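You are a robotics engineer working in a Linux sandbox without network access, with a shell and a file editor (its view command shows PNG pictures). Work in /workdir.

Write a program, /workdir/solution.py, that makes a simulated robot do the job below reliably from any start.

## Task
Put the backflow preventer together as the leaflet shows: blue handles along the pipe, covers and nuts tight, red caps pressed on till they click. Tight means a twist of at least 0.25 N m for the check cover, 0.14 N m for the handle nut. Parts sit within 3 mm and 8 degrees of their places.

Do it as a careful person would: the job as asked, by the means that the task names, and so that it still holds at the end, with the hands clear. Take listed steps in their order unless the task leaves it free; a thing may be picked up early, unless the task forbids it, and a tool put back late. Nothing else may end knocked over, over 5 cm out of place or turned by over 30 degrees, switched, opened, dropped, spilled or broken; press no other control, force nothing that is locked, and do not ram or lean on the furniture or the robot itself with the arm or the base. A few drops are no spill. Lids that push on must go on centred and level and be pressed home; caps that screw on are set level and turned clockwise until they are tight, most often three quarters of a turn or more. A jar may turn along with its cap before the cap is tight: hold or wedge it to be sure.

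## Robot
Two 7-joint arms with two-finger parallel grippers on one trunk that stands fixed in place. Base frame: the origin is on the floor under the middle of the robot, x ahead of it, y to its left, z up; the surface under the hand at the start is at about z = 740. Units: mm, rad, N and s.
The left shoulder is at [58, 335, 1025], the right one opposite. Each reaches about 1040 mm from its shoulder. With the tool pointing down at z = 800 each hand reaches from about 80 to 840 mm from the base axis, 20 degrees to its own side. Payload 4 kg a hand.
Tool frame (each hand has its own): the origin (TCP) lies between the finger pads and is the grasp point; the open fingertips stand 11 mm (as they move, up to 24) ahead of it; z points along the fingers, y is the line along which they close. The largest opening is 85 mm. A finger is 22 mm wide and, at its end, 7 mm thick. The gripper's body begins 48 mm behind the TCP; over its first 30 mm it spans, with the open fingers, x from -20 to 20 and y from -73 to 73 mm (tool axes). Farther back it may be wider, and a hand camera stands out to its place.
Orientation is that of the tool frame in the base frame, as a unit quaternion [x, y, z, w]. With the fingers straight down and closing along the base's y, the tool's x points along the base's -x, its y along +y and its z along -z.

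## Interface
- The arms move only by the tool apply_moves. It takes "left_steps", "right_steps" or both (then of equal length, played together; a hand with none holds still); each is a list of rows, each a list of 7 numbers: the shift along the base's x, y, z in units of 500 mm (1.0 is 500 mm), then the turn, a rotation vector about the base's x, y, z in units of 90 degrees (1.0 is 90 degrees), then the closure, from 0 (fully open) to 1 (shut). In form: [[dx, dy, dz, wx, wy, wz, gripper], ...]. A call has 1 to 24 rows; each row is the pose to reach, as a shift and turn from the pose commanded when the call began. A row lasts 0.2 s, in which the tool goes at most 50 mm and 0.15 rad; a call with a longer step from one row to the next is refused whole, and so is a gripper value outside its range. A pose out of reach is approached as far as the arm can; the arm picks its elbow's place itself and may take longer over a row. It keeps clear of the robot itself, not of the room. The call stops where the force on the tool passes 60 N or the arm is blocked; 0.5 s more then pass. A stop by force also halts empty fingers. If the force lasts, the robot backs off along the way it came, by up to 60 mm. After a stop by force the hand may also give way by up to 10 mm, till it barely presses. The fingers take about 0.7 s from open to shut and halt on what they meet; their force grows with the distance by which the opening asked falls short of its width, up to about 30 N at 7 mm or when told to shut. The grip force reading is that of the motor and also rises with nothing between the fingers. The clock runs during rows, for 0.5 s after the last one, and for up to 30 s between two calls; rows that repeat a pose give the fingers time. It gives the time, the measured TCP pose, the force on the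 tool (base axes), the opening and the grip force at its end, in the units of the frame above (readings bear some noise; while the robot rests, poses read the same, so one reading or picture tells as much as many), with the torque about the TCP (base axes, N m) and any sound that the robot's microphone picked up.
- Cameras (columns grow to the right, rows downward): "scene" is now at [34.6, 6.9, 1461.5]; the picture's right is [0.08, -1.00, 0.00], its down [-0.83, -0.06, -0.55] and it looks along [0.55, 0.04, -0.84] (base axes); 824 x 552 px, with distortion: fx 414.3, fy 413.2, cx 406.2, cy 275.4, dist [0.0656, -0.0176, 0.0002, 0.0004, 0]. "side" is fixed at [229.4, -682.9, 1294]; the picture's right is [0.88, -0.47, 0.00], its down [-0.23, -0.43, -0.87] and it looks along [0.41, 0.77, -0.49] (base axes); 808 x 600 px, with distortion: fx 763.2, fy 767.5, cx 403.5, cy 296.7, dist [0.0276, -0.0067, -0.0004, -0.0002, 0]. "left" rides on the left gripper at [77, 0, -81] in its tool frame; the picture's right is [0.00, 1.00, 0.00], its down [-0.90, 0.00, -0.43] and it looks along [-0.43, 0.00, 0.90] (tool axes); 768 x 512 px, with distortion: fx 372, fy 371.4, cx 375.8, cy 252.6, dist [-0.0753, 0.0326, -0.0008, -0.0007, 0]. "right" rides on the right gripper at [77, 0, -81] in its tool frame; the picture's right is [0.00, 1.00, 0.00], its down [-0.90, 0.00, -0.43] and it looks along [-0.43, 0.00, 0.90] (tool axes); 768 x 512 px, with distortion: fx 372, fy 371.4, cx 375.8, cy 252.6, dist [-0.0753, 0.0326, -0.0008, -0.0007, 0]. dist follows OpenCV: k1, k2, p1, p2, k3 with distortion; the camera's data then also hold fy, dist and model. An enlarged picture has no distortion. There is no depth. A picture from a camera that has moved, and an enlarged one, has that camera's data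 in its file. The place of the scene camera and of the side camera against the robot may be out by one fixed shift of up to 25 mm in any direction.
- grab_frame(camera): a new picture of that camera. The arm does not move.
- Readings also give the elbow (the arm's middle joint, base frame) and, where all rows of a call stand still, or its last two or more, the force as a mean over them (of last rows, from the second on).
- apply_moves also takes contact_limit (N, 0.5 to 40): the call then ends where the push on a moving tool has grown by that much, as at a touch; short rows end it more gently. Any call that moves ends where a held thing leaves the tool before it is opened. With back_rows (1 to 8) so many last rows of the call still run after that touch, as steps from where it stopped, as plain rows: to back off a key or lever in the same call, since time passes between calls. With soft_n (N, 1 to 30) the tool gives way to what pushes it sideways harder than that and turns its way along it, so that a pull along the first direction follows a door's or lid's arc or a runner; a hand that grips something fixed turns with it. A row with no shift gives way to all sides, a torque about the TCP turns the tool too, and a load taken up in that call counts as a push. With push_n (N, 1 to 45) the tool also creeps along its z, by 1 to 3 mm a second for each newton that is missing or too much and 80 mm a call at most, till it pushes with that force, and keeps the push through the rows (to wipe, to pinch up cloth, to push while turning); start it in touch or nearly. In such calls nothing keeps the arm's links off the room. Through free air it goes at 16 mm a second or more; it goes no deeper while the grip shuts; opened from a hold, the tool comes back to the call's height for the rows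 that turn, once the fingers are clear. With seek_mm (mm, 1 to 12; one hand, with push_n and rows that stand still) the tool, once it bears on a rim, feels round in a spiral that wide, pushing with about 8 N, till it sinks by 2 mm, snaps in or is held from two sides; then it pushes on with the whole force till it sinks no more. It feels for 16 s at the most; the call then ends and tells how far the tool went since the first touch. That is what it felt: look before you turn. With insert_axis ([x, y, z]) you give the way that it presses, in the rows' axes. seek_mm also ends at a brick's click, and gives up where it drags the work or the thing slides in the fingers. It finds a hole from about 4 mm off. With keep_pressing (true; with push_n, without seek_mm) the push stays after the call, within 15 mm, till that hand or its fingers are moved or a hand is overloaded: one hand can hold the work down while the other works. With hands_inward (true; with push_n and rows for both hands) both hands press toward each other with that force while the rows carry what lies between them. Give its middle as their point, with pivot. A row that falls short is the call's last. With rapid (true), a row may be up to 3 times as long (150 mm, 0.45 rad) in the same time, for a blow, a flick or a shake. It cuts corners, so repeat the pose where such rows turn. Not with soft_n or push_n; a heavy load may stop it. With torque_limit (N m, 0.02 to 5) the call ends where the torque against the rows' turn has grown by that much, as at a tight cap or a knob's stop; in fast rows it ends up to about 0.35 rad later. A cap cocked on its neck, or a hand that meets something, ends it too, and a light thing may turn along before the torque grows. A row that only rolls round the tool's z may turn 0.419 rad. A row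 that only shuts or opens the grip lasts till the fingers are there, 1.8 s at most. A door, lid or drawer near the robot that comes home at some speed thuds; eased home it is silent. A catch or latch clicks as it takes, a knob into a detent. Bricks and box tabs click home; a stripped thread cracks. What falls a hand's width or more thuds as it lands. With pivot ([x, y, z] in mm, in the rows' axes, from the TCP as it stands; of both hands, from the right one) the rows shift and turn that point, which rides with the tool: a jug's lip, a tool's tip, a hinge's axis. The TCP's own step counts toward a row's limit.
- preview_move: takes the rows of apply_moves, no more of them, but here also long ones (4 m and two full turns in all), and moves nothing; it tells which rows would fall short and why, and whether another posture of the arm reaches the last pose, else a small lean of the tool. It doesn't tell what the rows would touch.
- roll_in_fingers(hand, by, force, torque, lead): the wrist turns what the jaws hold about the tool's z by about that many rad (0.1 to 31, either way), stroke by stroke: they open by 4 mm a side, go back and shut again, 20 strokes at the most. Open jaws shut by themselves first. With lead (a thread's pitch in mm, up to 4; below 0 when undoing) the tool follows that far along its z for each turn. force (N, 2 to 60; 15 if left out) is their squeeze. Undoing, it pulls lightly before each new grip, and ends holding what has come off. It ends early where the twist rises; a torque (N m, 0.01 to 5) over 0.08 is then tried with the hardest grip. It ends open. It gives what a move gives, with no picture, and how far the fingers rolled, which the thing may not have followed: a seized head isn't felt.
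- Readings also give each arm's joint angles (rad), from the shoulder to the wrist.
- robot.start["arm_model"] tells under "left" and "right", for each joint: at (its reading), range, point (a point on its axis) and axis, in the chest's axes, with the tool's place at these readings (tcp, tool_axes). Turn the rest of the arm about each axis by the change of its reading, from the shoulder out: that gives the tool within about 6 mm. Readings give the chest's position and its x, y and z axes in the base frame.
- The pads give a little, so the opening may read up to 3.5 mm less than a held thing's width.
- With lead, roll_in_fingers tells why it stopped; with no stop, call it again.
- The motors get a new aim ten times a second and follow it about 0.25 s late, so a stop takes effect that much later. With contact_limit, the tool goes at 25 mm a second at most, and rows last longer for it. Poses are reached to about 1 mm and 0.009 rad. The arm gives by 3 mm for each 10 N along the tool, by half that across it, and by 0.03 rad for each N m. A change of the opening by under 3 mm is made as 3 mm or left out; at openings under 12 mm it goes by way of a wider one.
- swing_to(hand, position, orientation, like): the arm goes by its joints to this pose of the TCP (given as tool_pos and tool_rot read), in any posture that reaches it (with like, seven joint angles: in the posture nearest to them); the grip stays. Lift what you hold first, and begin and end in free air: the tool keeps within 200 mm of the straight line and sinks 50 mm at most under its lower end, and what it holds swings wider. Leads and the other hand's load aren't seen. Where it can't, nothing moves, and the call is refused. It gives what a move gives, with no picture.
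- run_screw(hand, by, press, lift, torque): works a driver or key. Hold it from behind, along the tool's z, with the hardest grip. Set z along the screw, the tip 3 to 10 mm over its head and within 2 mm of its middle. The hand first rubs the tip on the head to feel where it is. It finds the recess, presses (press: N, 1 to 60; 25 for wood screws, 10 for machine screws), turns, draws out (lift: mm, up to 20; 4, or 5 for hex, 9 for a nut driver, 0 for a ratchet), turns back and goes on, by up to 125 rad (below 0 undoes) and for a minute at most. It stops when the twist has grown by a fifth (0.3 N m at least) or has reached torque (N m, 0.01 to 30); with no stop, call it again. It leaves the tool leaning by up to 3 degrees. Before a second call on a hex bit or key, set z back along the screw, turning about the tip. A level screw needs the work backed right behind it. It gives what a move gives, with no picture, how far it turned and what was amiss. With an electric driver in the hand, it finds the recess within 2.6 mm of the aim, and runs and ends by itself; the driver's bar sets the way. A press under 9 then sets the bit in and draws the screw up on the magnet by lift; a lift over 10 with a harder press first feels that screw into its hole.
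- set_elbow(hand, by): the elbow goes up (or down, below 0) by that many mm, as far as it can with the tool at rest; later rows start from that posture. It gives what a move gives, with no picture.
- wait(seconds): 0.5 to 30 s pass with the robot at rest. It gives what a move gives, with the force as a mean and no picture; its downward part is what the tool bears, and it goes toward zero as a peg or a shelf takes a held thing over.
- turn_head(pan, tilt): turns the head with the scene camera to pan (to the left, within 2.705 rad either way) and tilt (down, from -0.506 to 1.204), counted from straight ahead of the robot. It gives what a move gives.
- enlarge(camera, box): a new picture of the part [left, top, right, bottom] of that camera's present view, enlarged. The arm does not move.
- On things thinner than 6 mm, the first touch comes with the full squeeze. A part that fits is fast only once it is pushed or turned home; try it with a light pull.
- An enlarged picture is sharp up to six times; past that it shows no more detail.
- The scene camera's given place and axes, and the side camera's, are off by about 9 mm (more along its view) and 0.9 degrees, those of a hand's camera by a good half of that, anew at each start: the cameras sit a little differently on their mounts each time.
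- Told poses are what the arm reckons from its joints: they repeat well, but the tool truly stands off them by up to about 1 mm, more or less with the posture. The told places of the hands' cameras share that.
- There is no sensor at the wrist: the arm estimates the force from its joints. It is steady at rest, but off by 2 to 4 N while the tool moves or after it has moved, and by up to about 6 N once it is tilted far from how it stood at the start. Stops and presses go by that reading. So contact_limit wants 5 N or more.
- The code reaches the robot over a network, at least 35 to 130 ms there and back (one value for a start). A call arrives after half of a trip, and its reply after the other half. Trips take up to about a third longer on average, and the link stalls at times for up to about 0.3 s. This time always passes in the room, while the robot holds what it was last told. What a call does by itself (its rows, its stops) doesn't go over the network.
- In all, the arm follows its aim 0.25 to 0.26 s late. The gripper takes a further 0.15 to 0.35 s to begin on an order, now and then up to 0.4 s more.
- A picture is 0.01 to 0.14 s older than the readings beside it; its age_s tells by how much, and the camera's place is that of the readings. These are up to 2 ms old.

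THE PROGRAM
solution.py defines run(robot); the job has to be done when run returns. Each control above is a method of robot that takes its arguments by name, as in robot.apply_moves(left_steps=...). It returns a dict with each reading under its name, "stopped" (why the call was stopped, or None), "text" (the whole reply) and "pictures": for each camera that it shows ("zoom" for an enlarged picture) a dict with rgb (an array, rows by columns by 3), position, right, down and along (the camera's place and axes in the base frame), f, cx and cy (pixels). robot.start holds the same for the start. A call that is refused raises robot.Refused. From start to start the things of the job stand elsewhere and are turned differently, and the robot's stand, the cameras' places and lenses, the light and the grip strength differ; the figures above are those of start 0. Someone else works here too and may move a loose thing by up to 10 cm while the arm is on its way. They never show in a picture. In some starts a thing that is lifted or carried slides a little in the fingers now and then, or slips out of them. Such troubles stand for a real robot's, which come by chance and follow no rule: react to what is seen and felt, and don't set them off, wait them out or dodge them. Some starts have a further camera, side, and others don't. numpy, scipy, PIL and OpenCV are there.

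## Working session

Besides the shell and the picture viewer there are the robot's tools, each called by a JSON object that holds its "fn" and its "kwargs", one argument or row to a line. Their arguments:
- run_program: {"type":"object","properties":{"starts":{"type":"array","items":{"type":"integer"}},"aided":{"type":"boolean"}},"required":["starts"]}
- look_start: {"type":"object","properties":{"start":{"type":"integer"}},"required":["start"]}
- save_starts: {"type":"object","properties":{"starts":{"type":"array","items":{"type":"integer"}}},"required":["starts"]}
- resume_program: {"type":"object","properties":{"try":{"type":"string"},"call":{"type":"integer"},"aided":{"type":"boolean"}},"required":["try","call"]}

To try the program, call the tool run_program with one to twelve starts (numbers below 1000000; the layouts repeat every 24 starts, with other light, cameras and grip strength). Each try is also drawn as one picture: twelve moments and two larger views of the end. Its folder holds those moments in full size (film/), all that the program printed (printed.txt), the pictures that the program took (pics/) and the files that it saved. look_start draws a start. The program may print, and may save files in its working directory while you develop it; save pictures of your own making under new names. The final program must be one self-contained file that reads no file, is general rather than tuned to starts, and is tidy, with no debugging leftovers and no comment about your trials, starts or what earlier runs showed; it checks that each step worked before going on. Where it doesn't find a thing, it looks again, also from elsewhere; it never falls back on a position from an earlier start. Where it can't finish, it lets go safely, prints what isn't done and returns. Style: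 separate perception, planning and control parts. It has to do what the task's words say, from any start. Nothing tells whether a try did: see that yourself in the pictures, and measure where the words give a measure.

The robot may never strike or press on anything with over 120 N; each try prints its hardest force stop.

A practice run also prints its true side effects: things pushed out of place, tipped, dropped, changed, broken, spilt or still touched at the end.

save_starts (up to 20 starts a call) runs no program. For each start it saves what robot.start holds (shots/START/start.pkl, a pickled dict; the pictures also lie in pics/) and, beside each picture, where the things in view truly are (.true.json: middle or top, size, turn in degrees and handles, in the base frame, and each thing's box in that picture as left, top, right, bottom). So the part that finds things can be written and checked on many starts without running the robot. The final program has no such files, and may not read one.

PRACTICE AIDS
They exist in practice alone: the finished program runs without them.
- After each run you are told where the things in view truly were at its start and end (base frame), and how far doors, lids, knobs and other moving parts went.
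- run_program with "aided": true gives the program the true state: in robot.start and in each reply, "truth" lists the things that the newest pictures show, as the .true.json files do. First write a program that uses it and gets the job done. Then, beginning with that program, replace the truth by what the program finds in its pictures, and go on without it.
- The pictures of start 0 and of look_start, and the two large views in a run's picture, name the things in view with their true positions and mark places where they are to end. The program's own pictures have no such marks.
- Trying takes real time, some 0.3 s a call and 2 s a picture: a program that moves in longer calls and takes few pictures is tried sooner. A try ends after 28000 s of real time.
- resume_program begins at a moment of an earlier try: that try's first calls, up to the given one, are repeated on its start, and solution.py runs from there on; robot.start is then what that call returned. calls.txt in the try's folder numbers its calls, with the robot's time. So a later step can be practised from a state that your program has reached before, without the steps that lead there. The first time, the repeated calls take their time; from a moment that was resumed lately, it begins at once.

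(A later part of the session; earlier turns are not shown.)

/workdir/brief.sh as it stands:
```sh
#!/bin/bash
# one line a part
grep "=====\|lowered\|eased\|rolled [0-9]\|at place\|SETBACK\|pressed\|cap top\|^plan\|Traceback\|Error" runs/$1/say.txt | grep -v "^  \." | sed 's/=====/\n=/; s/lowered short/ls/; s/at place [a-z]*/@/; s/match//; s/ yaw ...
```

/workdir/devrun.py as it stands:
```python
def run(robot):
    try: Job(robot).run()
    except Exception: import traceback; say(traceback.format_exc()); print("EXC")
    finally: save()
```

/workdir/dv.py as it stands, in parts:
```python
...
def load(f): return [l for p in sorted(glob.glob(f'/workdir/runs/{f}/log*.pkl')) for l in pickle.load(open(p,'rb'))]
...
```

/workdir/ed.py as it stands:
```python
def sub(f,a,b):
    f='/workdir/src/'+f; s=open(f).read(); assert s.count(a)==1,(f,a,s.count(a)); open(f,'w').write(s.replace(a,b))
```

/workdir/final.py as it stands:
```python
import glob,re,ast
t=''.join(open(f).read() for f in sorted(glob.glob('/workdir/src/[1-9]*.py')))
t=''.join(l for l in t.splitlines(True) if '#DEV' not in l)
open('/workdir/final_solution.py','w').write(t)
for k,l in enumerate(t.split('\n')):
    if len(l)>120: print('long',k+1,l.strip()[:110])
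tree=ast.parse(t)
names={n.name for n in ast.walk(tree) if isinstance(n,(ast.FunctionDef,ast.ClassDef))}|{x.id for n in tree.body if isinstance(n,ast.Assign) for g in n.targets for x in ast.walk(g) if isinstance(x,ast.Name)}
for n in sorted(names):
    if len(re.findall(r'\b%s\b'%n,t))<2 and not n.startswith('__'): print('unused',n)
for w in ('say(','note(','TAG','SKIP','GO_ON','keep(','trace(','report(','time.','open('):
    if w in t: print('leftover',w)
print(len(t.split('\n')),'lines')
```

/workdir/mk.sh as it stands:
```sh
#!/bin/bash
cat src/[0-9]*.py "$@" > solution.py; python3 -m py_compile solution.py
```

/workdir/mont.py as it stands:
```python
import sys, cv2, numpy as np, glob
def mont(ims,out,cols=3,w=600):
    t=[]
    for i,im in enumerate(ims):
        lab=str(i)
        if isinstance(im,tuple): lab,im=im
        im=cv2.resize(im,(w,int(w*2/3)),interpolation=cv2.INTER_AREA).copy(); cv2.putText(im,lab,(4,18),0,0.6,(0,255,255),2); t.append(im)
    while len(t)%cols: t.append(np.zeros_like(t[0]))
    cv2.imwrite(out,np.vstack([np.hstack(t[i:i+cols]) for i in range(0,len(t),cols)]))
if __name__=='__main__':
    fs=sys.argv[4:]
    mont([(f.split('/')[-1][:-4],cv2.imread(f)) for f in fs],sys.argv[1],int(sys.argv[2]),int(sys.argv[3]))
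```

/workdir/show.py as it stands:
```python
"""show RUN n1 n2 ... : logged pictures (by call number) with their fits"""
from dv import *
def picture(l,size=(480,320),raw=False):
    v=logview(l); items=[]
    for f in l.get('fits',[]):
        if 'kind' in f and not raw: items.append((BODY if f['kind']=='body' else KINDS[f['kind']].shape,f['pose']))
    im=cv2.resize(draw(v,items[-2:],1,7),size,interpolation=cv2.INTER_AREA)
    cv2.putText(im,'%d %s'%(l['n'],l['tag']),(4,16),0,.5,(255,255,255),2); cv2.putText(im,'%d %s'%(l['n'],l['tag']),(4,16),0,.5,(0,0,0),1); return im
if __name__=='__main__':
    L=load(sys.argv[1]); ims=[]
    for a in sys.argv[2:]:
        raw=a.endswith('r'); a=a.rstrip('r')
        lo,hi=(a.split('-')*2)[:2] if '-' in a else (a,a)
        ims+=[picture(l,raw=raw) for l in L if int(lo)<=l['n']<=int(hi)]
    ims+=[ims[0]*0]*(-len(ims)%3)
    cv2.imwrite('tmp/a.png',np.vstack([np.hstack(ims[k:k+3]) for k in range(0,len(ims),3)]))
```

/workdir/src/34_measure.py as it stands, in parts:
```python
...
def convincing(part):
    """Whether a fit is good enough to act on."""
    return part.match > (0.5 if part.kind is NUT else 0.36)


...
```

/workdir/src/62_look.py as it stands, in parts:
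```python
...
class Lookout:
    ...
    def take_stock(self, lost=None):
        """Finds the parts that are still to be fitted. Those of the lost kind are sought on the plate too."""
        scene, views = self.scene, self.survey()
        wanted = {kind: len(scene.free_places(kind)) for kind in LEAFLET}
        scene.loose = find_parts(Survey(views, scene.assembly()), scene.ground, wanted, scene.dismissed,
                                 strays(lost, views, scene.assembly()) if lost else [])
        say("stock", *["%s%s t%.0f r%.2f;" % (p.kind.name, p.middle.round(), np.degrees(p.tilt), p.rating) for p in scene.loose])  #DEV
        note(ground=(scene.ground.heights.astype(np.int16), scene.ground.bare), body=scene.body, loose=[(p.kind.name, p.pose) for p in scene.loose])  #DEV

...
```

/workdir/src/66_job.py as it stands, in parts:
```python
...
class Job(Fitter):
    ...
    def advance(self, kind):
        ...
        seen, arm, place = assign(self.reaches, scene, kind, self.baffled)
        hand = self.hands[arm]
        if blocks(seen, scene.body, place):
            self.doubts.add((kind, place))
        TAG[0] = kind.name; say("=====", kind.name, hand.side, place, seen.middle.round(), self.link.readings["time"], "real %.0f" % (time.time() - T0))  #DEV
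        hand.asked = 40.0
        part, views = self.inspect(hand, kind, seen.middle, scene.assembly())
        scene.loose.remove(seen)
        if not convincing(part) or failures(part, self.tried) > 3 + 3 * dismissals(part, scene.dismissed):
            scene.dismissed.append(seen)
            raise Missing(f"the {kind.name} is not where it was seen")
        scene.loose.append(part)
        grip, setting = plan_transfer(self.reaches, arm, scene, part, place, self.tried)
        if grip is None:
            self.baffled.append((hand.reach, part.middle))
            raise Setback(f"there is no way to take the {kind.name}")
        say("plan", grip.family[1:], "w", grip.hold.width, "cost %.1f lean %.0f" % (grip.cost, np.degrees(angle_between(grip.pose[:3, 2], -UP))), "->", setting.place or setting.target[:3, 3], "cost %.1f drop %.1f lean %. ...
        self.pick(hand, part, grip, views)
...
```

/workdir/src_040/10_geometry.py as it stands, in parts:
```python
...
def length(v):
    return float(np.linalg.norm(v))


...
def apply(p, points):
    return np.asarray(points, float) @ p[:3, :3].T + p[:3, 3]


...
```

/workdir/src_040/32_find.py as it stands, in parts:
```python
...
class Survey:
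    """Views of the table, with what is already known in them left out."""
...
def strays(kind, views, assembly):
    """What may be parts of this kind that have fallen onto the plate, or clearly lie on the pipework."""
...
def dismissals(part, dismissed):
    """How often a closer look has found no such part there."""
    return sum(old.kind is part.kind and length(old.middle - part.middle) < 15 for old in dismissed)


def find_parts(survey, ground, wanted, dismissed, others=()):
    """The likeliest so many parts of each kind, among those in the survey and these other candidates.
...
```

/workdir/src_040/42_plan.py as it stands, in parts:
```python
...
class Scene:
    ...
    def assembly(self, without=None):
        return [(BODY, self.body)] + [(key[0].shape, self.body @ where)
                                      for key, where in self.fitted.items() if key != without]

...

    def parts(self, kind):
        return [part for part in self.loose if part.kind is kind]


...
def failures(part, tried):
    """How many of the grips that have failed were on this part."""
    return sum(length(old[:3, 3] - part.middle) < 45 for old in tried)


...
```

```bash
cd /workdir; grep -v "^  \." runs/041_start147/say.txt | cut -c1-170 | head -50; cat runs/041_start147/printed.txt
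```

```text
body [-0.68 -0.53 -1.35] [-0.22 -0.13  0.1 ] z 738.58 seen 0.68 match 0.67
  at place seat [0.25 0.29 0.79] tilt 0.1 yaw 2 match 0.66 HOME
  at place poppet [0.52 0.33 0.28] tilt 0.3 yaw 0 match 0.70 HOME
  at place spring [ 1.27  0.59 -1.48] tilt 0.8 yaw -4 match 0.54 HOME
  at place gasket [-0.12  0.1  -1.91] tilt 2.0 yaw -3 match 0.00 no
SETBACK cover Setback the gasket is no longer seen at its place
  at place gasket [ 1.07  0.6  -1.13] tilt 1.1 yaw 0 match 0.00 no
inspect gasket [541.67 149.02 830.33] moved [-2.39  7.44  3.69] foot 819.0 tilt 25.0 match 0.52 out 0.68
inspect gasket [541.68 149.17 830.52] moved [-2.37  7.59  3.89] foot 819.1 tilt 25.4 match 0.58 out 0.70
  at place gasket [-0.36  0.22 -1.68] tilt 1.4 yaw 2 match 0.02 no
  at place gasket [-1.3   6.99  7.07] tilt 25.4 yaw -3 match 0.58 no
body [ 0.19  0.54 -0.1 ] [-0.17  0.02 -0.16] z 738.49 seen 0.70 match 0.65
pressed gasket left -2.08
body [-0.43  0.05  0.54] [-0.03 -0.03  0.22] z 739.02 seen 0.89 match 0.70
pressed gasket left -1.65
  at place gasket [ 0.36 -0.44  0.38] tilt 0.3 yaw 1 match 0.73 HOME
inspect gasket [544.49 142.23 825.13] moved [ 0.67  0.1  -1.94] foot 823.2 tilt 0.0 match 0.75 out 0.49
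  at place gasket [ 0.56 -0.01  0.97] tilt 0.3 yaw -1 match 0.76 HOME
  at place gasket [0.68 0.02 1.06] tilt 0.0 yaw -4 match 0.75 HOME
===== cover right (-42, 0) [ 666. -175.  768.] 1222.9 real 1419
inspect cover [ 665.04 -174.61  768.23] moved [-0.52  0.38  0.45] foot 749.0 tilt 0.1 match 0.76 out 0.56
plan (0, 34, 7) w 31.4 cost 0.1 lean 0 -> (-42, 0) cost 1.1 drop 0.0 lean 0
last look match 0.66 all 0.73 [0.01 0.03 0.02]
load cover shift [-0.17  0.18  0.36] turn [-0.4  0.4  0.1] match 0.65
body [-0.17  0.55  0.27] [-0.07 -0.04  0.01] z 739.29 seen 0.74 match 0.63
load cover shift [-0.05  0.17  0.2 ] turn [-0.4  0.4  0.2] match 0.79
body [ 0.02  0.2  -0.08] [-0.09 -0.1   0.03] z 739.21 seen 0.73 match 0.65
correct [-0.25 -0.32 -0.33] [0.03 0.05 0.1 ]
lowered short 0.33 [-0.33 -0.31]
rolled 7.5 height 77.5 tips 104.98
rolled 7.5 height 75.7 tips 102.98
rolled 3.8 height 74.8 tips 102.48
  at place cover [-0.14 -0.03  0.12] tilt 0.4 yaw 8 match 0.74 HOME
Setback at the covers: the gasket is no longer seen at its place
Not fitted: 2 handle(s), 2 nut(s)
```

```bash
cd /workdir && ./mk.sh devrun.py && python3 final.py
```

```text
2319 lines
```

{"fn": "run_program", "kwargs": {
  "starts": [178,181,183,191,188,171,180,177]
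}}

```text
start 178: the program ran to its end; ended at 1644 s after 619 calls; force stops 0; side effects: none; picture: runs/042_start178/film.png
truly, at the start (base frame, mm): backflow preventer middle [553.0, 201.0, 785.0], turned -167.0 degrees; check seat middle [373.0, 336.0, 755.0], turned 1.0 degrees; check poppet middle [572.0, 522.0, 772.0], turned -95.0 degrees; check spring middle [485.0, 347.0, 756.0], turned -122.0 degrees; cover gasket middle [615.0, 380.0, 761.0], turned -90.0 degrees; tee handle middle [642.0, 525.0, 754.0], turned -111.0 degrees; check seat middle [525.0, -108.0, 765.0], turned -7.0 degrees; check poppet middle [537.0, -199.0, 772.0], turned 178.0 degrees; check spring middle [578.0, -268.0, 766.0], turned 105.0 degrees; cover gasket middle [615.0, -100.0, 761.0], turned -90.0 degrees; tee handle middle [745.0, -235.0, 755.0], turned 81.0 degrees; check cover middle [615.0, 455.0, 768.0], turned -90.0 degrees; handle nut middle [680.0, 530.0, 760.0], turned -90.0 degrees; test cock cap middle [709.0, 567.0, 757.0], turned 135.0 degrees; check cover middle [615.0, -175.0, 769.0], turned -90.0 degrees; handle nut middle [680.0, -250.0, 761.0], turned -90.0 degrees
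truly, at the end (base frame, mm): backflow preventer middle [553.0, 201.0, 785.0], turned -167.0 degrees; check seat middle [594.0, 210.0, 817.0], turned -17.0 degrees; check poppet middle [595.0, 210.0, 825.0], turned -129.0 degrees; check spring middle [594.0, 209.0, 830.0], turned -145.0 degrees; cover gasket middle [594.0, 210.0, 825.0], turned -108.0 degrees; tee handle middle [678.0, 230.0, 813.0], turned -161.0 degrees; check seat middle [512.0, 192.0, 817.0], turned 22.0 degrees; check poppet middle [513.0, 192.0, 825.0], turned -152.0 degrees; check spring middle [513.0, 193.0, 830.0], turned 149.0 degrees; cover gasket middle [513.0, 192.0, 825.0], turned -14.0 degrees; tee handle middle [428.0, 172.0, 813.0], turned 19.0 degrees; check cover middle [594.0, 211.0, 834.0], turned -114.0 degrees; handle nut middle [678.0, 230.0, 822.0], turned -115.0 degrees; test cock cap middle [544.0, 240.0, 804.0], turned 105.0 degrees; check cover middle [512.0, 192.0, 834.0], turned -54.0 degrees; handle nut middle [428.0, 172.0, 822.0], turned -40.0 degrees
Setback at the poppets: the poppet has moved
Setback at the poppets: the poppet is not where it was seen
The backflow preventer is put together.

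start 181: the program ran to its end; ended at 1707 s after 624 calls; force stops 0; side effects: none; picture: runs/042_start181/film.png
truly, at the start (base frame, mm): backflow preventer middle [584.0, -58.0, 785.0], turned 144.0 degrees; check seat middle [342.0, 327.0, 755.0], turned 137.0 degrees; check poppet middle [550.0, 169.0, 772.0], turned 155.0 degrees; check spring middle [479.0, 249.0, 756.0], turned 22.0 degrees; cover gasket middle [624.0, 191.0, 761.0], turned -88.0 degrees; tee handle middle [767.0, 126.0, 745.0], turned -16.0 degrees; check seat middle [540.0, -250.0, 764.0], turned 2.0 degrees; check poppet middle [534.0, -330.0, 772.0], turned -3.0 degrees; check spring middle [504.0, -388.0, 765.0], turned -46.0 degrees; cover gasket middle [614.0, -289.0, 761.0], turned -91.0 degrees; tee handle middle [758.0, -299.0, 754.0], turned -60.0 degrees; check cover middle [595.0, 302.0, 768.0], turned -118.0 degrees; handle nut middle [683.0, 343.0, 760.0], turned -88.0 degrees; test cock cap middle [610.0, 375.0, 757.0], turned -151.0 degrees; check cover middle [613.0, -365.0, 768.0], turned -90.0 degrees; handle nut middle [677.0, -440.0, 760.0], turned -90.0 degrees
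truly, at the end (base frame, mm): backflow preventer middle [584.0, -58.0, 785.0], turned 144.0 degrees; check seat middle [550.0, -33.0, 817.0], turned 88.0 degrees; check poppet middle [551.0, -33.0, 825.0], turned 134.0 degrees; check spring middle [552.0, -32.0, 830.0], turned -2.0 degrees; cover gasket middle [551.0, -33.0, 825.0], turned -110.0 degrees; tee handle middle [481.0, 18.0, 813.0], turned -31.0 degrees; check seat middle [618.0, -82.0, 817.0], turned 12.0 degrees; check poppet middle [618.0, -82.0, 825.0], turned 23.0 degrees; check spring middle [619.0, -81.0, 830.0], turned -17.0 degrees; cover gasket middle [618.0, -82.0, 825.0], turned 7.0 degrees; tee handle middle [687.0, -133.0, 813.0], turned -35.0 degrees; check cover middle [550.0, -33.0, 834.0], turned -125.0 degrees; handle nut middle [481.0, 18.0, 822.0], turned -135.0 degrees; test cock cap middle [608.0, -25.0, 804.0], turned 170.0 degrees; check cover middle [618.0, -82.0, 834.0], turned -78.0 degrees; handle nut middle [687.0, -133.0, 822.0], turned -92.0 degrees
Setback at the seats: the seat has moved
Setback at the seats: the seat is not where it was seen
The backflow preventer is put together.

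start 183: the program ran to its end; ended at 2201 s after 932 calls; force stops 0; side effects: none; picture: runs/042_start183/film.png
truly, at the start (base frame, mm): backflow preventer middle [662.0, -14.0, 785.0], turned -2.0 degrees; check seat middle [545.0, 234.0, 755.0], turned 65.0 degrees; check poppet middle [621.0, 304.0, 772.0], turned 90.0 degrees; check spring middle [660.0, 397.0, 765.0], turned -5.0 degrees; cover gasket middle [709.0, 302.0, 761.0], turned -90.0 degrees; tee handle middle [709.0, 452.0, 754.0], turned -90.0 degrees; check seat middle [636.0, -151.0, 762.0], turned 121.0 degrees; check poppet middle [645.0, -270.0, 776.0], turned -90.0 degrees; check spring middle [550.0, -201.0, 756.0], turned -38.0 degrees; cover gasket middle [715.0, -200.0, 761.0], turned -90.0 degrees; tee handle middle [715.0, -350.0, 755.0], turned -90.0 degrees; check cover middle [709.0, 377.0, 768.0], turned -90.0 degrees; handle nut middle [774.0, 452.0, 760.0], turned -90.0 degrees; test cock cap middle [845.0, 491.0, 757.0], turned -174.0 degrees; check cover middle [715.0, -275.0, 769.0], turned -90.0 degrees; handle nut middle [780.0, -350.0, 761.0], turned -90.0 degrees
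truly, at the end (base frame, mm): backflow preventer middle [551.0, -59.0, 785.0], turned -2.0 degrees; check seat middle [593.0, -60.0, 817.0], turned 48.0 degrees; check poppet middle [510.0, -58.0, 825.0], turned 42.0 degrees; check spring middle [594.0, -60.0, 830.0], turned -47.0 degrees; cover gasket middle [593.0, -61.0, 825.0], turned -110.0 degrees; tee handle middle [423.0, -54.0, 813.0], turned -176.0 degrees; check seat middle [509.0, -58.0, 817.0], turned 66.0 degrees; check poppet middle [594.0, -60.0, 825.0], turned -64.0 degrees; check spring middle [511.0, -58.0, 830.0], turned -26.0 degrees; cover gasket middle [509.0, -57.0, 825.0], turned -120.0 degrees; tee handle middle [679.0, -64.0, 813.0], turned -2.0 degrees; check cover middle [593.0, -61.0, 834.0], turned -130.0 degrees; handle nut middle [423.0, -54.0, 822.0], turned -147.0 degrees; test cock cap middle [464.0, -95.0, 804.0], turned -6.0 degrees; check cover middle [509.0, -57.0, 834.0], turned -76.0 degrees; handle nut middle [679.0, -64.0, 822.0], turned -86.0 degrees
Setback at the caps: stopped in row 17 (left hand): the held thing left the tool; the commanded pose is now the measured one
Setback at the caps: the fingers met something beside the cap
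Setback at the gaskets: stopped in row 6 (left hand): the held thing left the tool; the commanded pose is now the measured one
The backflow preventer is put together.

start 191: the program ran to its end; ended at 1677 s after 638 calls; force stops 0; side effects: none; picture: runs/042_start191/film.png
truly, at the start (base frame, mm): backflow preventer middle [609.0, 132.0, 785.0], turned -145.0 degrees; check seat middle [506.0, 376.0, 764.0], turned 125.0 degrees; check poppet middle [473.0, 549.0, 763.0], turned -10.0 degrees; check spring middle [578.0, 557.0, 765.0], turned 148.0 degrees; cover gasket middle [615.0, 380.0, 761.0], turned -90.0 degrees; tee handle middle [663.0, 386.0, 754.0], turned -91.0 degrees; check seat middle [546.0, -70.0, 765.0], turned -10.0 degrees; check poppet middle [545.0, -170.0, 776.0], turned -90.0 degrees; check spring middle [575.0, -271.0, 766.0], turned 142.0 degrees; cover gasket middle [615.0, -100.0, 761.0], turned -90.0 degrees; tee handle middle [615.0, -250.0, 755.0], turned -90.0 degrees; check cover middle [613.0, 490.0, 768.0], turned 30.0 degrees; handle nut middle [680.0, 530.0, 760.0], turned -90.0 degrees; test cock cap middle [711.0, 406.0, 757.0], turned 174.0 degrees; check cover middle [615.0, -175.0, 769.0], turned -90.0 degrees; handle nut middle [680.0, -250.0, 761.0], turned -90.0 degrees
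truly, at the end (base frame, mm): backflow preventer middle [609.0, 132.0, 785.0], turned -145.0 degrees; check seat middle [643.0, 156.0, 817.0], turned 114.0 degrees; check poppet middle [644.0, 155.0, 825.0], turned -21.0 degrees; check spring middle [644.0, 154.0, 830.0], turned 111.0 degrees; cover gasket middle [643.0, 156.0, 825.0], turned -87.0 degrees; tee handle middle [714.0, 205.0, 813.0], turned -139.0 degrees; check seat middle [575.0, 108.0, 817.0], turned -5.0 degrees; check poppet middle [575.0, 107.0, 825.0], turned -70.0 degrees; check spring middle [576.0, 106.0, 830.0], turned -173.0 degrees; cover gasket middle [574.0, 108.0, 825.0], turned -102.0 degrees; tee handle middle [504.0, 59.0, 813.0], turned -139.0 degrees; check cover middle [644.0, 156.0, 834.0], turned 12.0 degrees; handle nut middle [714.0, 205.0, 822.0], turned -109.0 degrees; test cock cap middle [657.0, 214.0, 804.0], turned 157.0 degrees; check cover middle [575.0, 108.0, 834.0], turned -66.0 degrees; handle nut middle [504.0, 59.0, 822.0], turned -65.0 degrees
Setback at the poppets: stopped in row 10 (left hand): the held thing left the tool; the commanded pose is now the measured one
The backflow preventer is put together.

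start 188: the program ran to its end; ended at 1682 s after 632 calls; force stops 0; side effects: none; picture: runs/042_start188/film.png
truly, at the start (base frame, mm): backflow preventer middle [623.0, 169.0, 785.0], turned 152.0 degrees; check seat middle [528.0, 406.0, 764.0], turned -126.0 degrees; check poppet middle [459.0, 410.0, 763.0], turned 107.0 degrees; check spring middle [468.0, 486.0, 756.0], turned 102.0 degrees; cover gasket middle [624.0, 394.0, 761.0], turned -91.0 degrees; tee handle middle [714.0, 389.0, 754.0], turned 86.0 degrees; check seat middle [530.0, -73.0, 764.0], turned -94.0 degrees; check poppet middle [525.0, -143.0, 776.0], turned -94.0 degrees; check spring middle [510.0, -251.0, 765.0], turned -107.0 degrees; cover gasket middle [600.0, -78.0, 761.0], turned -94.0 degrees; tee handle middle [734.0, -168.0, 754.0], turned -122.0 degrees; check cover middle [601.0, 528.0, 768.0], turned 171.0 degrees; handle nut middle [692.0, 542.0, 760.0], turned -91.0 degrees; test cock cap middle [691.0, 491.0, 757.0], turned 113.0 degrees; check cover middle [595.0, -153.0, 768.0], turned -94.0 degrees; handle nut middle [654.0, -232.0, 760.0], turned -94.0 degrees
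truly, at the end (base frame, mm): backflow preventer middle [564.0, 145.0, 785.0], turned 152.0 degrees; check seat middle [601.0, 125.0, 817.0], turned -169.0 degrees; check poppet middle [602.0, 126.0, 825.0], turned 68.0 degrees; check spring middle [601.0, 125.0, 830.0], turned 47.0 degrees; cover gasket middle [601.0, 125.0, 825.0], turned -117.0 degrees; tee handle middle [677.0, 85.0, 813.0], turned -28.0 degrees; check seat middle [527.0, 165.0, 817.0], turned -80.0 degrees; check poppet middle [527.0, 165.0, 825.0], turned -73.0 degrees; check spring middle [528.0, 166.0, 830.0], turned -59.0 degrees; cover gasket middle [527.0, 164.0, 825.0], turned -45.0 degrees; tee handle middle [451.0, 205.0, 813.0], turned 158.0 degrees; check cover middle [601.0, 125.0, 834.0], turned 114.0 degrees; handle nut middle [677.0, 85.0, 822.0], turned -126.0 degrees; test cock cap middle [659.0, 140.0, 804.0], turned 86.0 degrees; check cover middle [527.0, 164.0, 834.0], turned -50.0 degrees; handle nut middle [451.0, 205.0, 822.0], turned -50.0 degrees
Setback at the nuts: the nut is not where it was seen
The backflow preventer is put together.

start 171: the program ran to its end; ended at 1647 s after 611 calls; force stops 0; side effects: none; picture: runs/042_start171/film.png
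truly, at the start (base frame, mm): backflow preventer middle [614.0, 163.0, 785.0], turned 5.0 degrees; check seat middle [448.0, 352.0, 755.0], turned 137.0 degrees; check poppet middle [503.0, 499.0, 750.0], turned -102.0 degrees; check spring middle [559.0, 549.0, 765.0], turned 46.0 degrees; cover gasket middle [669.0, 408.0, 761.0], turned -90.0 degrees; tee handle middle [669.0, 558.0, 754.0], turned -90.0 degrees; check seat middle [595.0, -100.0, 765.0], turned -90.0 degrees; check poppet middle [569.0, -184.0, 772.0], turned 22.0 degrees; check spring middle [484.0, -67.0, 756.0], turned 81.0 degrees; cover gasket middle [665.0, -100.0, 761.0], turned -90.0 degrees; tee handle middle [665.0, -250.0, 755.0], turned -90.0 degrees; check cover middle [669.0, 483.0, 768.0], turned -90.0 degrees; handle nut middle [734.0, 559.0, 760.0], turned -90.0 degrees; test cock cap middle [710.0, 332.0, 748.0], turned 86.0 degrees; check cover middle [665.0, -175.0, 769.0], turned -90.0 degrees; handle nut middle [730.0, -250.0, 761.0], turned -90.0 degrees
truly, at the end (base frame, mm): backflow preventer middle [573.0, 147.0, 785.0], turned 6.0 degrees; check seat middle [615.0, 152.0, 817.0], turned 114.0 degrees; check poppet middle [616.0, 152.0, 825.0], turned 49.0 degrees; check spring middle [615.0, 151.0, 830.0], turned -177.0 degrees; cover gasket middle [615.0, 151.0, 825.0], turned -99.0 degrees; tee handle middle [700.0, 160.0, 813.0], turned -174.0 degrees; check seat middle [531.0, 143.0, 817.0], turned -69.0 degrees; check poppet middle [531.0, 142.0, 825.0], turned 58.0 degrees; check spring middle [533.0, 142.0, 830.0], turned 100.0 degrees; cover gasket middle [531.0, 143.0, 825.0], turned -124.0 degrees; tee handle middle [446.0, 135.0, 813.0], turned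 -168.0 degrees; check cover middle [615.0, 151.0, 834.0], turned 58.0 degrees; handle nut middle [700.0, 160.0, 822.0], turned -109.0 degrees; test cock cap middle [662.0, 116.0, 804.0], turned 58.0 degrees; check cover middle [531.0, 143.0, 834.0], turned -48.0 degrees; handle nut middle [446.0, 135.0, 822.0], turned -48.0 degrees
The backflow preventer is put together.

start 180: the program ran to its end; ended at 2025 s after 757 calls; force stops 0; side effects: none; picture: runs/042_start180/film.png
truly, at the start (base frame, mm): backflow preventer middle [598.0, 28.0, 785.0], turned 27.0 degrees; check seat middle [375.0, 339.0, 755.0], turned 54.0 degrees; check poppet middle [507.0, 214.0, 772.0], turned -61.0 degrees; check spring middle [488.0, 443.0, 756.0], turned -97.0 degrees; cover gasket middle [615.0, 230.0, 761.0], turned -90.0 degrees; tee handle middle [668.0, 443.0, 751.0], turned -128.0 degrees; check seat middle [532.0, -204.0, 764.0], turned -116.0 degrees; check poppet middle [541.0, -313.0, 776.0], turned -85.0 degrees; check spring middle [516.0, -399.0, 765.0], turned -37.0 degrees; cover gasket middle [604.0, -237.0, 761.0], turned -85.0 degrees; tee handle middle [707.0, -321.0, 754.0], turned 166.0 degrees; check cover middle [615.0, 305.0, 768.0], turned -90.0 degrees; handle nut middle [680.0, 380.0, 760.0], turned -90.0 degrees; test cock cap middle [675.0, 205.0, 757.0], turned 139.0 degrees; check cover middle [601.0, -310.0, 768.0], turned -99.0 degrees; handle nut middle [683.0, -380.0, 760.0], turned -85.0 degrees
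truly, at the end (base frame, mm): backflow preventer middle [566.0, 33.0, 785.0], turned 29.0 degrees; check seat middle [603.0, 53.0, 817.0], turned 23.0 degrees; check poppet middle [530.0, 13.0, 824.0], turned -73.0 degrees; check spring middle [530.0, 12.0, 828.0], turned -144.0 degrees; cover gasket middle [604.0, 53.0, 825.0], turned -76.0 degrees; tee handle middle [679.0, 94.0, 813.0], turned -151.0 degrees; check seat middle [535.0, -271.0, 764.0], turned -118.0 degrees; check poppet middle [604.0, 53.0, 825.0], turned -53.0 degrees; check spring middle [605.0, 54.0, 830.0], turned -51.0 degrees; cover gasket middle [529.0, 14.0, 825.0], turned -61.0 degrees; tee handle middle [454.0, -28.0, 813.0], turned -146.0 degrees; check cover middle [529.0, 13.0, 834.0], turned -129.0 degrees; handle nut middle [679.0, 94.0, 822.0], turned -115.0 degrees; test cock cap middle [661.0, 39.0, 804.0], turned 124.0 degrees; check cover middle [603.0, 53.0, 834.0], turned -68.0 degrees; handle nut middle [454.0, -28.0, 822.0], turned -55.0 degrees
Setback at the seats: the seat has moved
Setback at the seats: the seat is not where it was seen
Setback at the seats: there is no way to take the seat
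Setback at the seats: there is no way to take the seat
Setback at the seats: there is no way to take the seat
Setback at the seats: there is no way to take the seat
Setback at the seats: there is no way to take the seat
Setback at the seats: there is no way to take the seat
Setback at the seats: there is no way to take the seat
Setback at the seats: there is no way to take the seat
Setback at the seats: there is no way to take the seat
Setback at the seats: there is no way to take the seat
Setback at the seats: there is no way to take the seat
Setback at the seats: there is no way to take the seat
Setback at the seats: there is no way to take the seat
Setback at the seats: there is no way to take the seat
Setback at the seats: there is no way to take the seat
Setback at the springs: stopped in row 9 (right hand): the held thing left the tool; the commanded pose is now the measured one
Not fitted: 1 seat(s)

start 177: the program ran to its end; ended at 1681 s after 605 calls; force stops 0; side effects: none; picture: runs/042_start177/film.png
truly, at the start (base frame, mm): backflow preventer middle [675.0, 13.0, 785.0], turned 173.0 degrees; check seat middle [541.0, 361.0, 761.0], turned 108.0 degrees; check poppet middle [570.0, 251.0, 772.0], turned -102.0 degrees; check spring middle [452.0, 333.0, 756.0], turned -172.0 degrees; cover gasket middle [675.0, 279.0, 761.0], turned -85.0 degrees; tee handle middle [647.0, 486.0, 753.0], turned 77.0 degrees; check seat middle [596.0, -165.0, 765.0], turned 0.0 degrees; check poppet middle [595.0, -270.0, 776.0], turned -90.0 degrees; check spring middle [460.0, -305.0, 756.0], turned -5.0 degrees; cover gasket middle [665.0, -200.0, 761.0], turned -90.0 degrees; tee handle middle [665.0, -350.0, 755.0], turned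 -90.0 degrees; check cover middle [663.0, 384.0, 768.0], turned 71.0 degrees; handle nut middle [726.0, 434.0, 760.0], turned -85.0 degrees; test cock cap middle [781.0, 252.0, 757.0], turned 171.0 degrees; check cover middle [665.0, -275.0, 769.0], turned -90.0 degrees; handle nut middle [730.0, -350.0, 761.0], turned -90.0 degrees
truly, at the end (base frame, mm): backflow preventer middle [561.0, -40.0, 785.0], turned 175.0 degrees; check seat middle [519.0, -36.0, 817.0], turned 68.0 degrees; check poppet middle [603.0, -43.0, 825.0], turned -126.0 degrees; check spring middle [518.0, -36.0, 830.0], turned 155.0 degrees; cover gasket middle [519.0, -36.0, 825.0], turned -151.0 degrees; tee handle middle [433.0, -28.0, 813.0], turned 1.0 degrees; check seat middle [602.0, -43.0, 817.0], turned 11.0 degrees; check poppet middle [519.0, -37.0, 825.0], turned -49.0 degrees; check spring middle [603.0, -42.0, 830.0], turned 7.0 degrees; cover gasket middle [602.0, -44.0, 825.0], turned 3.0 degrees; tee handle middle [688.0, -52.0, 813.0], turned 0.0 degrees; check cover middle [519.0, -36.0, 834.0], turned 46.0 degrees; handle nut middle [433.0, -28.0, 822.0], turned -149.0 degrees; test cock cap middle [479.0, 8.0, 804.0], turned 135.0 degrees; check cover middle [602.0, -44.0, 834.0], turned -73.0 degrees; handle nut middle [688.0, -52.0, 822.0], turned -75.0 degrees
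The backflow preventer is put together.
```

```bash
cd /workdir; ./brief.sh 042_start180 260 | head -24; grep "^stock" runs/042_start180/say.txt | cut -c1-700 | head -3; grep "inspect seat" runs/042_start180/say.txt | sed -n 2,9p
```

```text
cap right (-86, -40) [ 657. -194. 754.] 165.0 real 195  ls 0.31 [ 0.24 -0.15]  @ [0.11 0.01 1.66] tilt 0.1 0.74 HOME cap top 72.73 [] cap top 71.63 ['heard: snap']  @ [-0.07 -0.47 0.91] tilt 0.3 0.75 HOME 
cap left (86, -40) [676. 205. 763.] 234.5 real 262  ls 0.32 [ 0.19 -0.6 ]  @ [-0.11 -0.1 1.74] tilt 0.5 0.71 HOME cap top 71.61 ['heard: snap']  @ [-0.04 -0.21 0.71] tilt 0.1 0.80 HOME 
cap right (0, -40) [ 751. -272. 754.] 288.9 real 316  ls 7.10 [-0.07 0.5 ] eased short 0.60  @ [-0.05 0.29 1.83] tilt 0.3 0.69 HOME cap top 72.51 [] cap top 71.81 ['heard: snap']  @ [-0.01 -0.19 1.08] tilt 0.1 0.71 HOME 
seat left (42, 0) [377. 339. 759.] 350.9 real 381 plan (0, 27, 5) w 36 cost 1.6 lean 0 -> (42, 0) cost 1.0 drop 0.8 lean 0 ls 0.47 [0.13 0.41]  @ [0.08 0.12 0.84] tilt 0.2 0.83 HOME 
seat right (-42, 0) [ 533. -203. 762.] 393.1 real 426 plan (0, 27, 5) w 36 cost 1.6 lean 0 -> (-42, 0) cost 1.0 drop 0.8 lean 0 SETBACK seat Setback the seat has moved 
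seat right (-42, 0) [ 532. -203. 764.] 417.2 real 446 SETBACK seat Missing the seat is not where it was seen 
seat left (-42, 0) [604. 53. 820.] 473.6 real 519 SETBACK seat Setback there is no way to take the seat 
seat right (-42, 0) [603. 53. 817.] 503.3 real 542 SETBACK seat Setback there is no way to take the seat 
seat left (-42, 0) [603. 55. 817.] 517.0 real 553 SETBACK seat Setback there is no way to take the seat 
seat right (-42, 0) [603. 53. 817.] 533.6 real 566 SETBACK seat Setback there is no way to take the seat 
seat left (-42, 0) [603. 54. 817.] 547.4 real 576 SETBACK seat Setback there is no way to take the seat 
seat right (-42, 0) [603. 54. 817.] 564.0 real 589 SETBACK seat Setback there is no way to take the seat 
seat left (-42, 0) [603. 54. 816.] 577.7 real 600 SETBACK seat Setback there is no way to take the seat 
seat right (-42, 0) [603. 54. 817.] 594.1 real 613 SETBACK seat Setback there is no way to take the seat 
seat left (-42, 0) [603. 55. 816.] 607.9 real 624 SETBACK seat Setback there is no way to take the seat 
seat right (-42, 0) [603. 53. 817.] 624.3 real 637 SETBACK seat Setback there is no way to take the seat 
seat left (-42, 0) [603. 54. 817.] 638.3 real 648 SETBACK seat Setback there is no way to take the seat 
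seat right (-42, 0) [603. 54. 817.] 655.0 real 661 SETBACK seat Setback there is no way to take the seat 
seat left (-42, 0) [603. 54. 817.] 668.8 real 672 SETBACK seat Setback there is no way to take the seat 
seat right (-42, 0) [603. 53. 817.] 685.2 real 685 SETBACK seat Setback there is no way to take the seat 
seat left (-42, 0) [603. 54. 817.] 698.9 real 695 SETBACK seat Setback there is no way to take the seat 
poppet left (-42, 0) [509. 214. 774.] 715.3 real 708  ls -0.64 [ 0.55 -0.23]  @ [ 0.3 -0.07 -0.43] tilt 0.2 0.76 HOME 
poppet right (42, 0) [ 540. -311. 774.] 750.7 real 745 plan (0, 39, 7) w 9 cost 0.1 lean 0 -> (42, 0) cost 0.3 drop 0.2 lean 0 ls 0.57 [-0.16 -0.25]  @ [ 0.19 -0.15 1.43] tilt 0.4 0.58 HOME 
stock cover[617. 305. 772.] t0 r0.57; cover[ 600. -308.  765.] t0 r0.47; handle[667. 441. 751.] t15 r0.70; handle[ 707. -321.  751.] t5 r0.69; poppet[508. 214. 774.] t0 r0.66; poppet[ 541. -313.  769.] t0 r0.50; cap[676. 205. 763.] t0 r0.55; cap[ 657. -194.  754.] t0 r0.47; cap[ 751. -272.  754.] t0 r0.44; seat[ 533. -203.  762.] t0 r0.47; seat[377. 339. 759.] t0 r0.46; gasket[618. 231. 765.] t0 r0.41; gasket[ 604. -234.  758.] t0 r0.38; spring[ 515. -398.  760.] t3 r0.58; spring[487. 442. 756.] t0 r0.52; nut[680. 379. 764.] t16 r0.52; nut[ 684. -381.  751.] t89 r0.48;
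stock cover[615. 304. 767.] t0 r0.60; cover[ 601. -308.  767.] t0 r0.49; handle[666. 442. 750.] t14 r0.75; handle[ 705. -319.  752.] t0 r0.58; poppet[509. 214. 774.] t0 r0.53; poppet[ 540. -311.  774.] t0 r0.48; seat[604.  53. 820.] t1 r0.51; gasket[ 605. -234.  758.] t0 r0.47; gasket[618. 232. 764.] t0 r0.31; spring[486. 443. 755.] t0 r0.54; spring[ 516. -399.  763.] t3 r0.40; nut[ 684. -379.  758.] t0 r0.46; nut[680. 380. 760.] t0 r0.42;
stock cover[615. 304. 769.] t0 r0.50; cover[ 600. -308.  765.] t0 r0.50; handle[ 705. -320.  750.] t0 r0.69; handle[666. 442. 751.] t14 r0.68; seat[ 536. -270.  762.] t0 r0.39; gasket[ 605. -234.  757.] t0 r0.49; gasket[618. 231. 765.] t0 r0.38; spring[ 558. -181.  755.] t2 r0.54; nut[681. 378. 762.] t13 r0.47; nut[ 683. -377.  756.] t0 r0.46;
inspect seat [ 532.33 -203.25  764.47] moved [-0.38 -0.61  2.02] foot 749.0 tilt 0.1 match 0.75 out 0.61
inspect seat [ 517.43 -216.15  764.16] moved [-14.89 -12.9   -0.31] foot 744.0 tilt 99.0 match 0.00 out 0.01
inspect seat [ 519.48 -211.39  765.71] moved [-12.84  -8.14   1.24] foot 743.9 tilt 107.3 match 0.00 out 0.01
inspect seat [602.91  53.47 817.  ] moved [-1.58  0.12 -2.64] foot 801.5 tilt 0.1 match 0.75 out 0.54
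inspect seat [602.96  54.51 816.56] moved [ 0.05  1.04 -0.44] foot 801.1 tilt 0.0 match 0.74 out 0.45
inspect seat [603.1   53.48 817.13] moved [ 0.14 -1.03  0.56] foot 801.7 tilt 0.0 match 0.75 out 0.55
inspect seat [603.19  54.42 816.52] moved [ 0.09  0.95 -0.61] foot 801.1 tilt 0.0 match 0.75 out 0.45
inspect seat [603.05  53.54 817.  ] moved [-0.14 -0.88  0.49] foot 801.5 tilt 0.0 match 0.75 out 0.55
```

```bash
cd /workdir && rm -f tmp/a.png; python3 - <<'E'
from dv import *
from show import picture
L=load('042_start180'); ls=[l for l in L if l['tag']=='seat']
print([l['n'] for l in ls][:30])
ims=[picture(l) for l in ls[8:17]]
cv2.imwrite('tmp/a.png',np.vstack([np.hstack(ims[k:k+3]) for k in range(0,len(ims),3)]))
E
```

```text
[208, 210, 212, 217, 219, 221, 222, 224, 225, 231, 234, 236, 239, 243, 245, 248, 279, 281, 284, 286, 290, 292, 295, 297, 301, 303, 306, 308, 312, 314]
```

View /workdir/tmp/a.png

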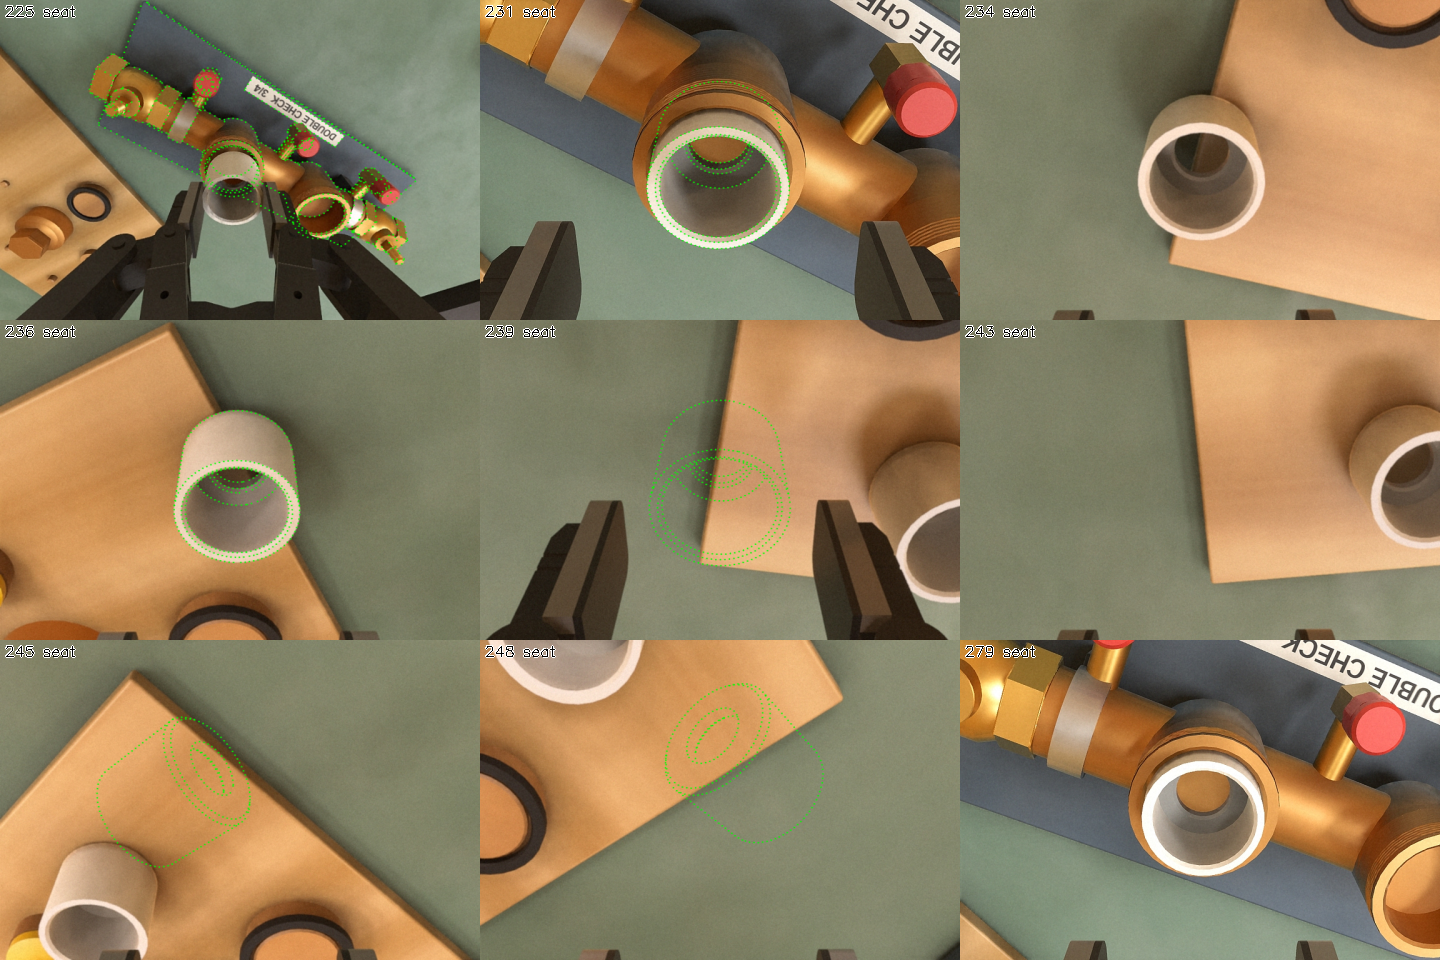

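```bash
cd /workdir && python3 - <<'E'
from ed import sub
sub('42_plan.py','''    def parts(self, kind):''','''    def is_fitted(self, part):
        """Whether a part that has been seen is one of those already fitted."""
        return any(kind is part.kind and length(apply(self.body @ where, kind.middle) - part.middle) < 12
                   for (kind, _), where in self.fitted.items())

    def parts(self, kind):''')
sub('62_look.py','''        scene.loose = find_parts(Survey(views, scene.assembly()), scene.ground, wanted, scene.dismissed,
                                 strays(lost, views, scene.assembly()) if lost else [])
''','''        fallen = [pair for pair in strays(lost, views, scene.assembly()) if not scene.is_fitted(pair[1])] if lost else []
        scene.loose = find_parts(Survey(views, scene.assembly()), scene.ground, wanted, scene.dismissed, fallen)
''')
sub('66_job.py','''        if not convincing(part) or failures(part, self.tried) > 3 + 3 * dismissals(part, scene.dismissed):
''','''        in_vain = failures(part, self.tried) + 2 * sum(length(point - part.middle) < 15 for _, point in self.baffled)
        if not convincing(part) or scene.is_fitted(part) or in_vain > 3 + 3 * dismissals(part, scene.dismissed):
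''')
E
for s in 183 188 191; do ./brief.sh 042_start$s 420 | grep "SETBACK\|no \|eased\|pressed" ; echo; done; for s in 178 181 183 191 188 171 180 177; do grep -B1 -A5 "^body" runs/042_start$s/say.txt | grep "at place \(seat\|poppet\|spring\|gasket\)" | awk '{print $3, $(NF-1), $NF}' | sort -k2 | head -2 | tr '\n' ' '; echo; done
```

```text
cap left (-86, -40) [843. 490. 759.] 274.1 real 337 plan (20, 11, 5) w 16.8 cost 4.5 lean 20 -> (-86, -40) cost 2.4 drop 0.0 lean 20 SETBACK cap Missing stopped in row 17 (left hand): the held thing left the tool; the commanded pose is now the measured one  @ [-0.26 -0.2 1.49] tilt 1.8 0.00 no  @ [ 2.59 3.24 15.44] tilt 146.0 0.00 no 
cap left (-86, -40) [555. 22. 749.] 369.6 real 453 plan (70, 11, 2) w 16.8 cost 57.5 lean 25 -> (-86, -40) cost 41.2 drop 0.0 lean 70 SETBACK cap Setback the fingers met something beside the cap 
cap left (-86, -40) [501. 116. 751.] 454.4 real 536  ls 6.14 [0.05 0.06] eased short -0.26  @ [-0.07 -0.18 1.68] tilt 0.4 0.62 HOME cap top 70.84 ['heard: snap']  @ [-0.08 0.3 0.95] tilt 0.3 0.67 HOME 
gasket left (42, 0) [709. 301. 760.] 767.0 real 861 plan (0,) w 8.8 cost -12.0 lean 36 -> (42, 0) cost 8.0 drop 0.0 lean 36 SETBACK gasket Missing stopped in row 6 (left hand): the held thing left the tool; the commanded pose is now the measured one  @ [-0.12 -0.03 -0.87] tilt 0.2 0.00 no  @ [-0.14 -0.05 -0.87] tilt 0.1 0.00 no  @ [-0.27 -0.06 0.65] tilt 0.1 0.87 HOME  @ [ 0.05 -0.39 0.46] tilt 0.1 0.67 HOME  @ [-0.1
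gasket left (42, 0) [671. 262. 750.] 868.2 real 975 plan (3.141592653589793,) w 8.8 cost -18.0 lean 18 -> (42, 0) cost 19.5 drop 14.5 lean 18 ls 0.37 [ 0.35 -0.42]  @ [-0.16 -0.44 -2.18] tilt 1.2 0.13 no  @ [-0.38 -0.22 -2.71] tilt 1.6 0.37 HOME  @ [1.26 1.83 7.55] tilt 17.0 0.55 no pressed gasket left -0.72 pressed gasket left -8.59  @ [-0.72 -0.48 -0.69] tilt 2.8 0.14 no  @ [-0.79 -0.24 -3.93] tilt 0.6 0.47 no  @ [
cover right (-42, 0) [ 715. -275. 770.] 1419.6 real 1722  ls 6.07 [0.13 0.4 ] eased short 0.37 r 7.5 h 77.5 tips 104.23 r 7.5 h 75.7 tips 103.53 r 3.5 h 74.9 tips 101.83  @ [-0.14 0.64 0.48] tilt 0.1 0.73 HOME 

cap left (0, -40) [ 660. -135. 758.] 234.5 real 259 plan (10, 11, 7) w 16.8 cost 5.4 lean 10 -> (0, -40) cost 0.6 drop 0.0 lean 10 ls 7.40 [-0.47 -0.37] eased short 0.41  @ [-0.21 0.01 2.15] tilt 0.2 0.77 HOME cap top 71.48 ['heard: snap']  @ [-0.21 0.15 0.99] tilt 0.4 0.81 HOME 
nut left (-128, 0) [517. 406. 747.] 1122.3 real 1574 SETBACK nut Missing the nut is not where it was seen 

poppet left (-42, 0) [473. 549. 761.] 364.5 real 391  SETBACK poppet Missing stopped in row 10 (left hand): the held thing left the tool; the commanded pose is now the measured one  @ [ 0.09 0.27 -2.63] tilt 0.1 0.00 no  @ [ 0.55 -1.05 37.04] tilt 176.0 0.00 no  @ [0.43 0.07 0.14] tilt 0.0 0.78 HOME 
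cover left (-42, 0) [614. 490. 766.] 780.2 real 858  ls 5.54 [-0.02 0.85] eased short 5.34 ls -0.41 [0.13 0.17] r 7.5 h 77.5 tips 106.41 r 7.5 h 75.7 tips 101.91 r 3.3 h 74.9 tips 102.41  @ [ 0.41 0.18 -0.15] tilt 0.3 0.71 HOME  @ [-0.11 0.26 0.69] tilt 0.1 0.92 HOME  @ [-0.2 0.62 0.2 ] tilt 0.2 0.69 HOME  @ [ 0.06 0.53 -1.86] tilt 1.9 0.52 HOME  @ [0.27 0.21 1.94] tilt 0.6 0.66 HOME 

spring 0.61 HOME spring 0.63 HOME 
spring 0.40 HOME spring 0.54 HOME 
spring 0.41 HOME spring 0.51 HOME 
spring 0.44 HOME spring 0.52 HOME 
spring 0.61 HOME gasket 0.64 HOME 
spring 0.43 HOME spring 0.62 HOME 
spring 0.57 HOME gasket 0.60 HOME 
spring 0.42 HOME spring 0.50 HOME 
```

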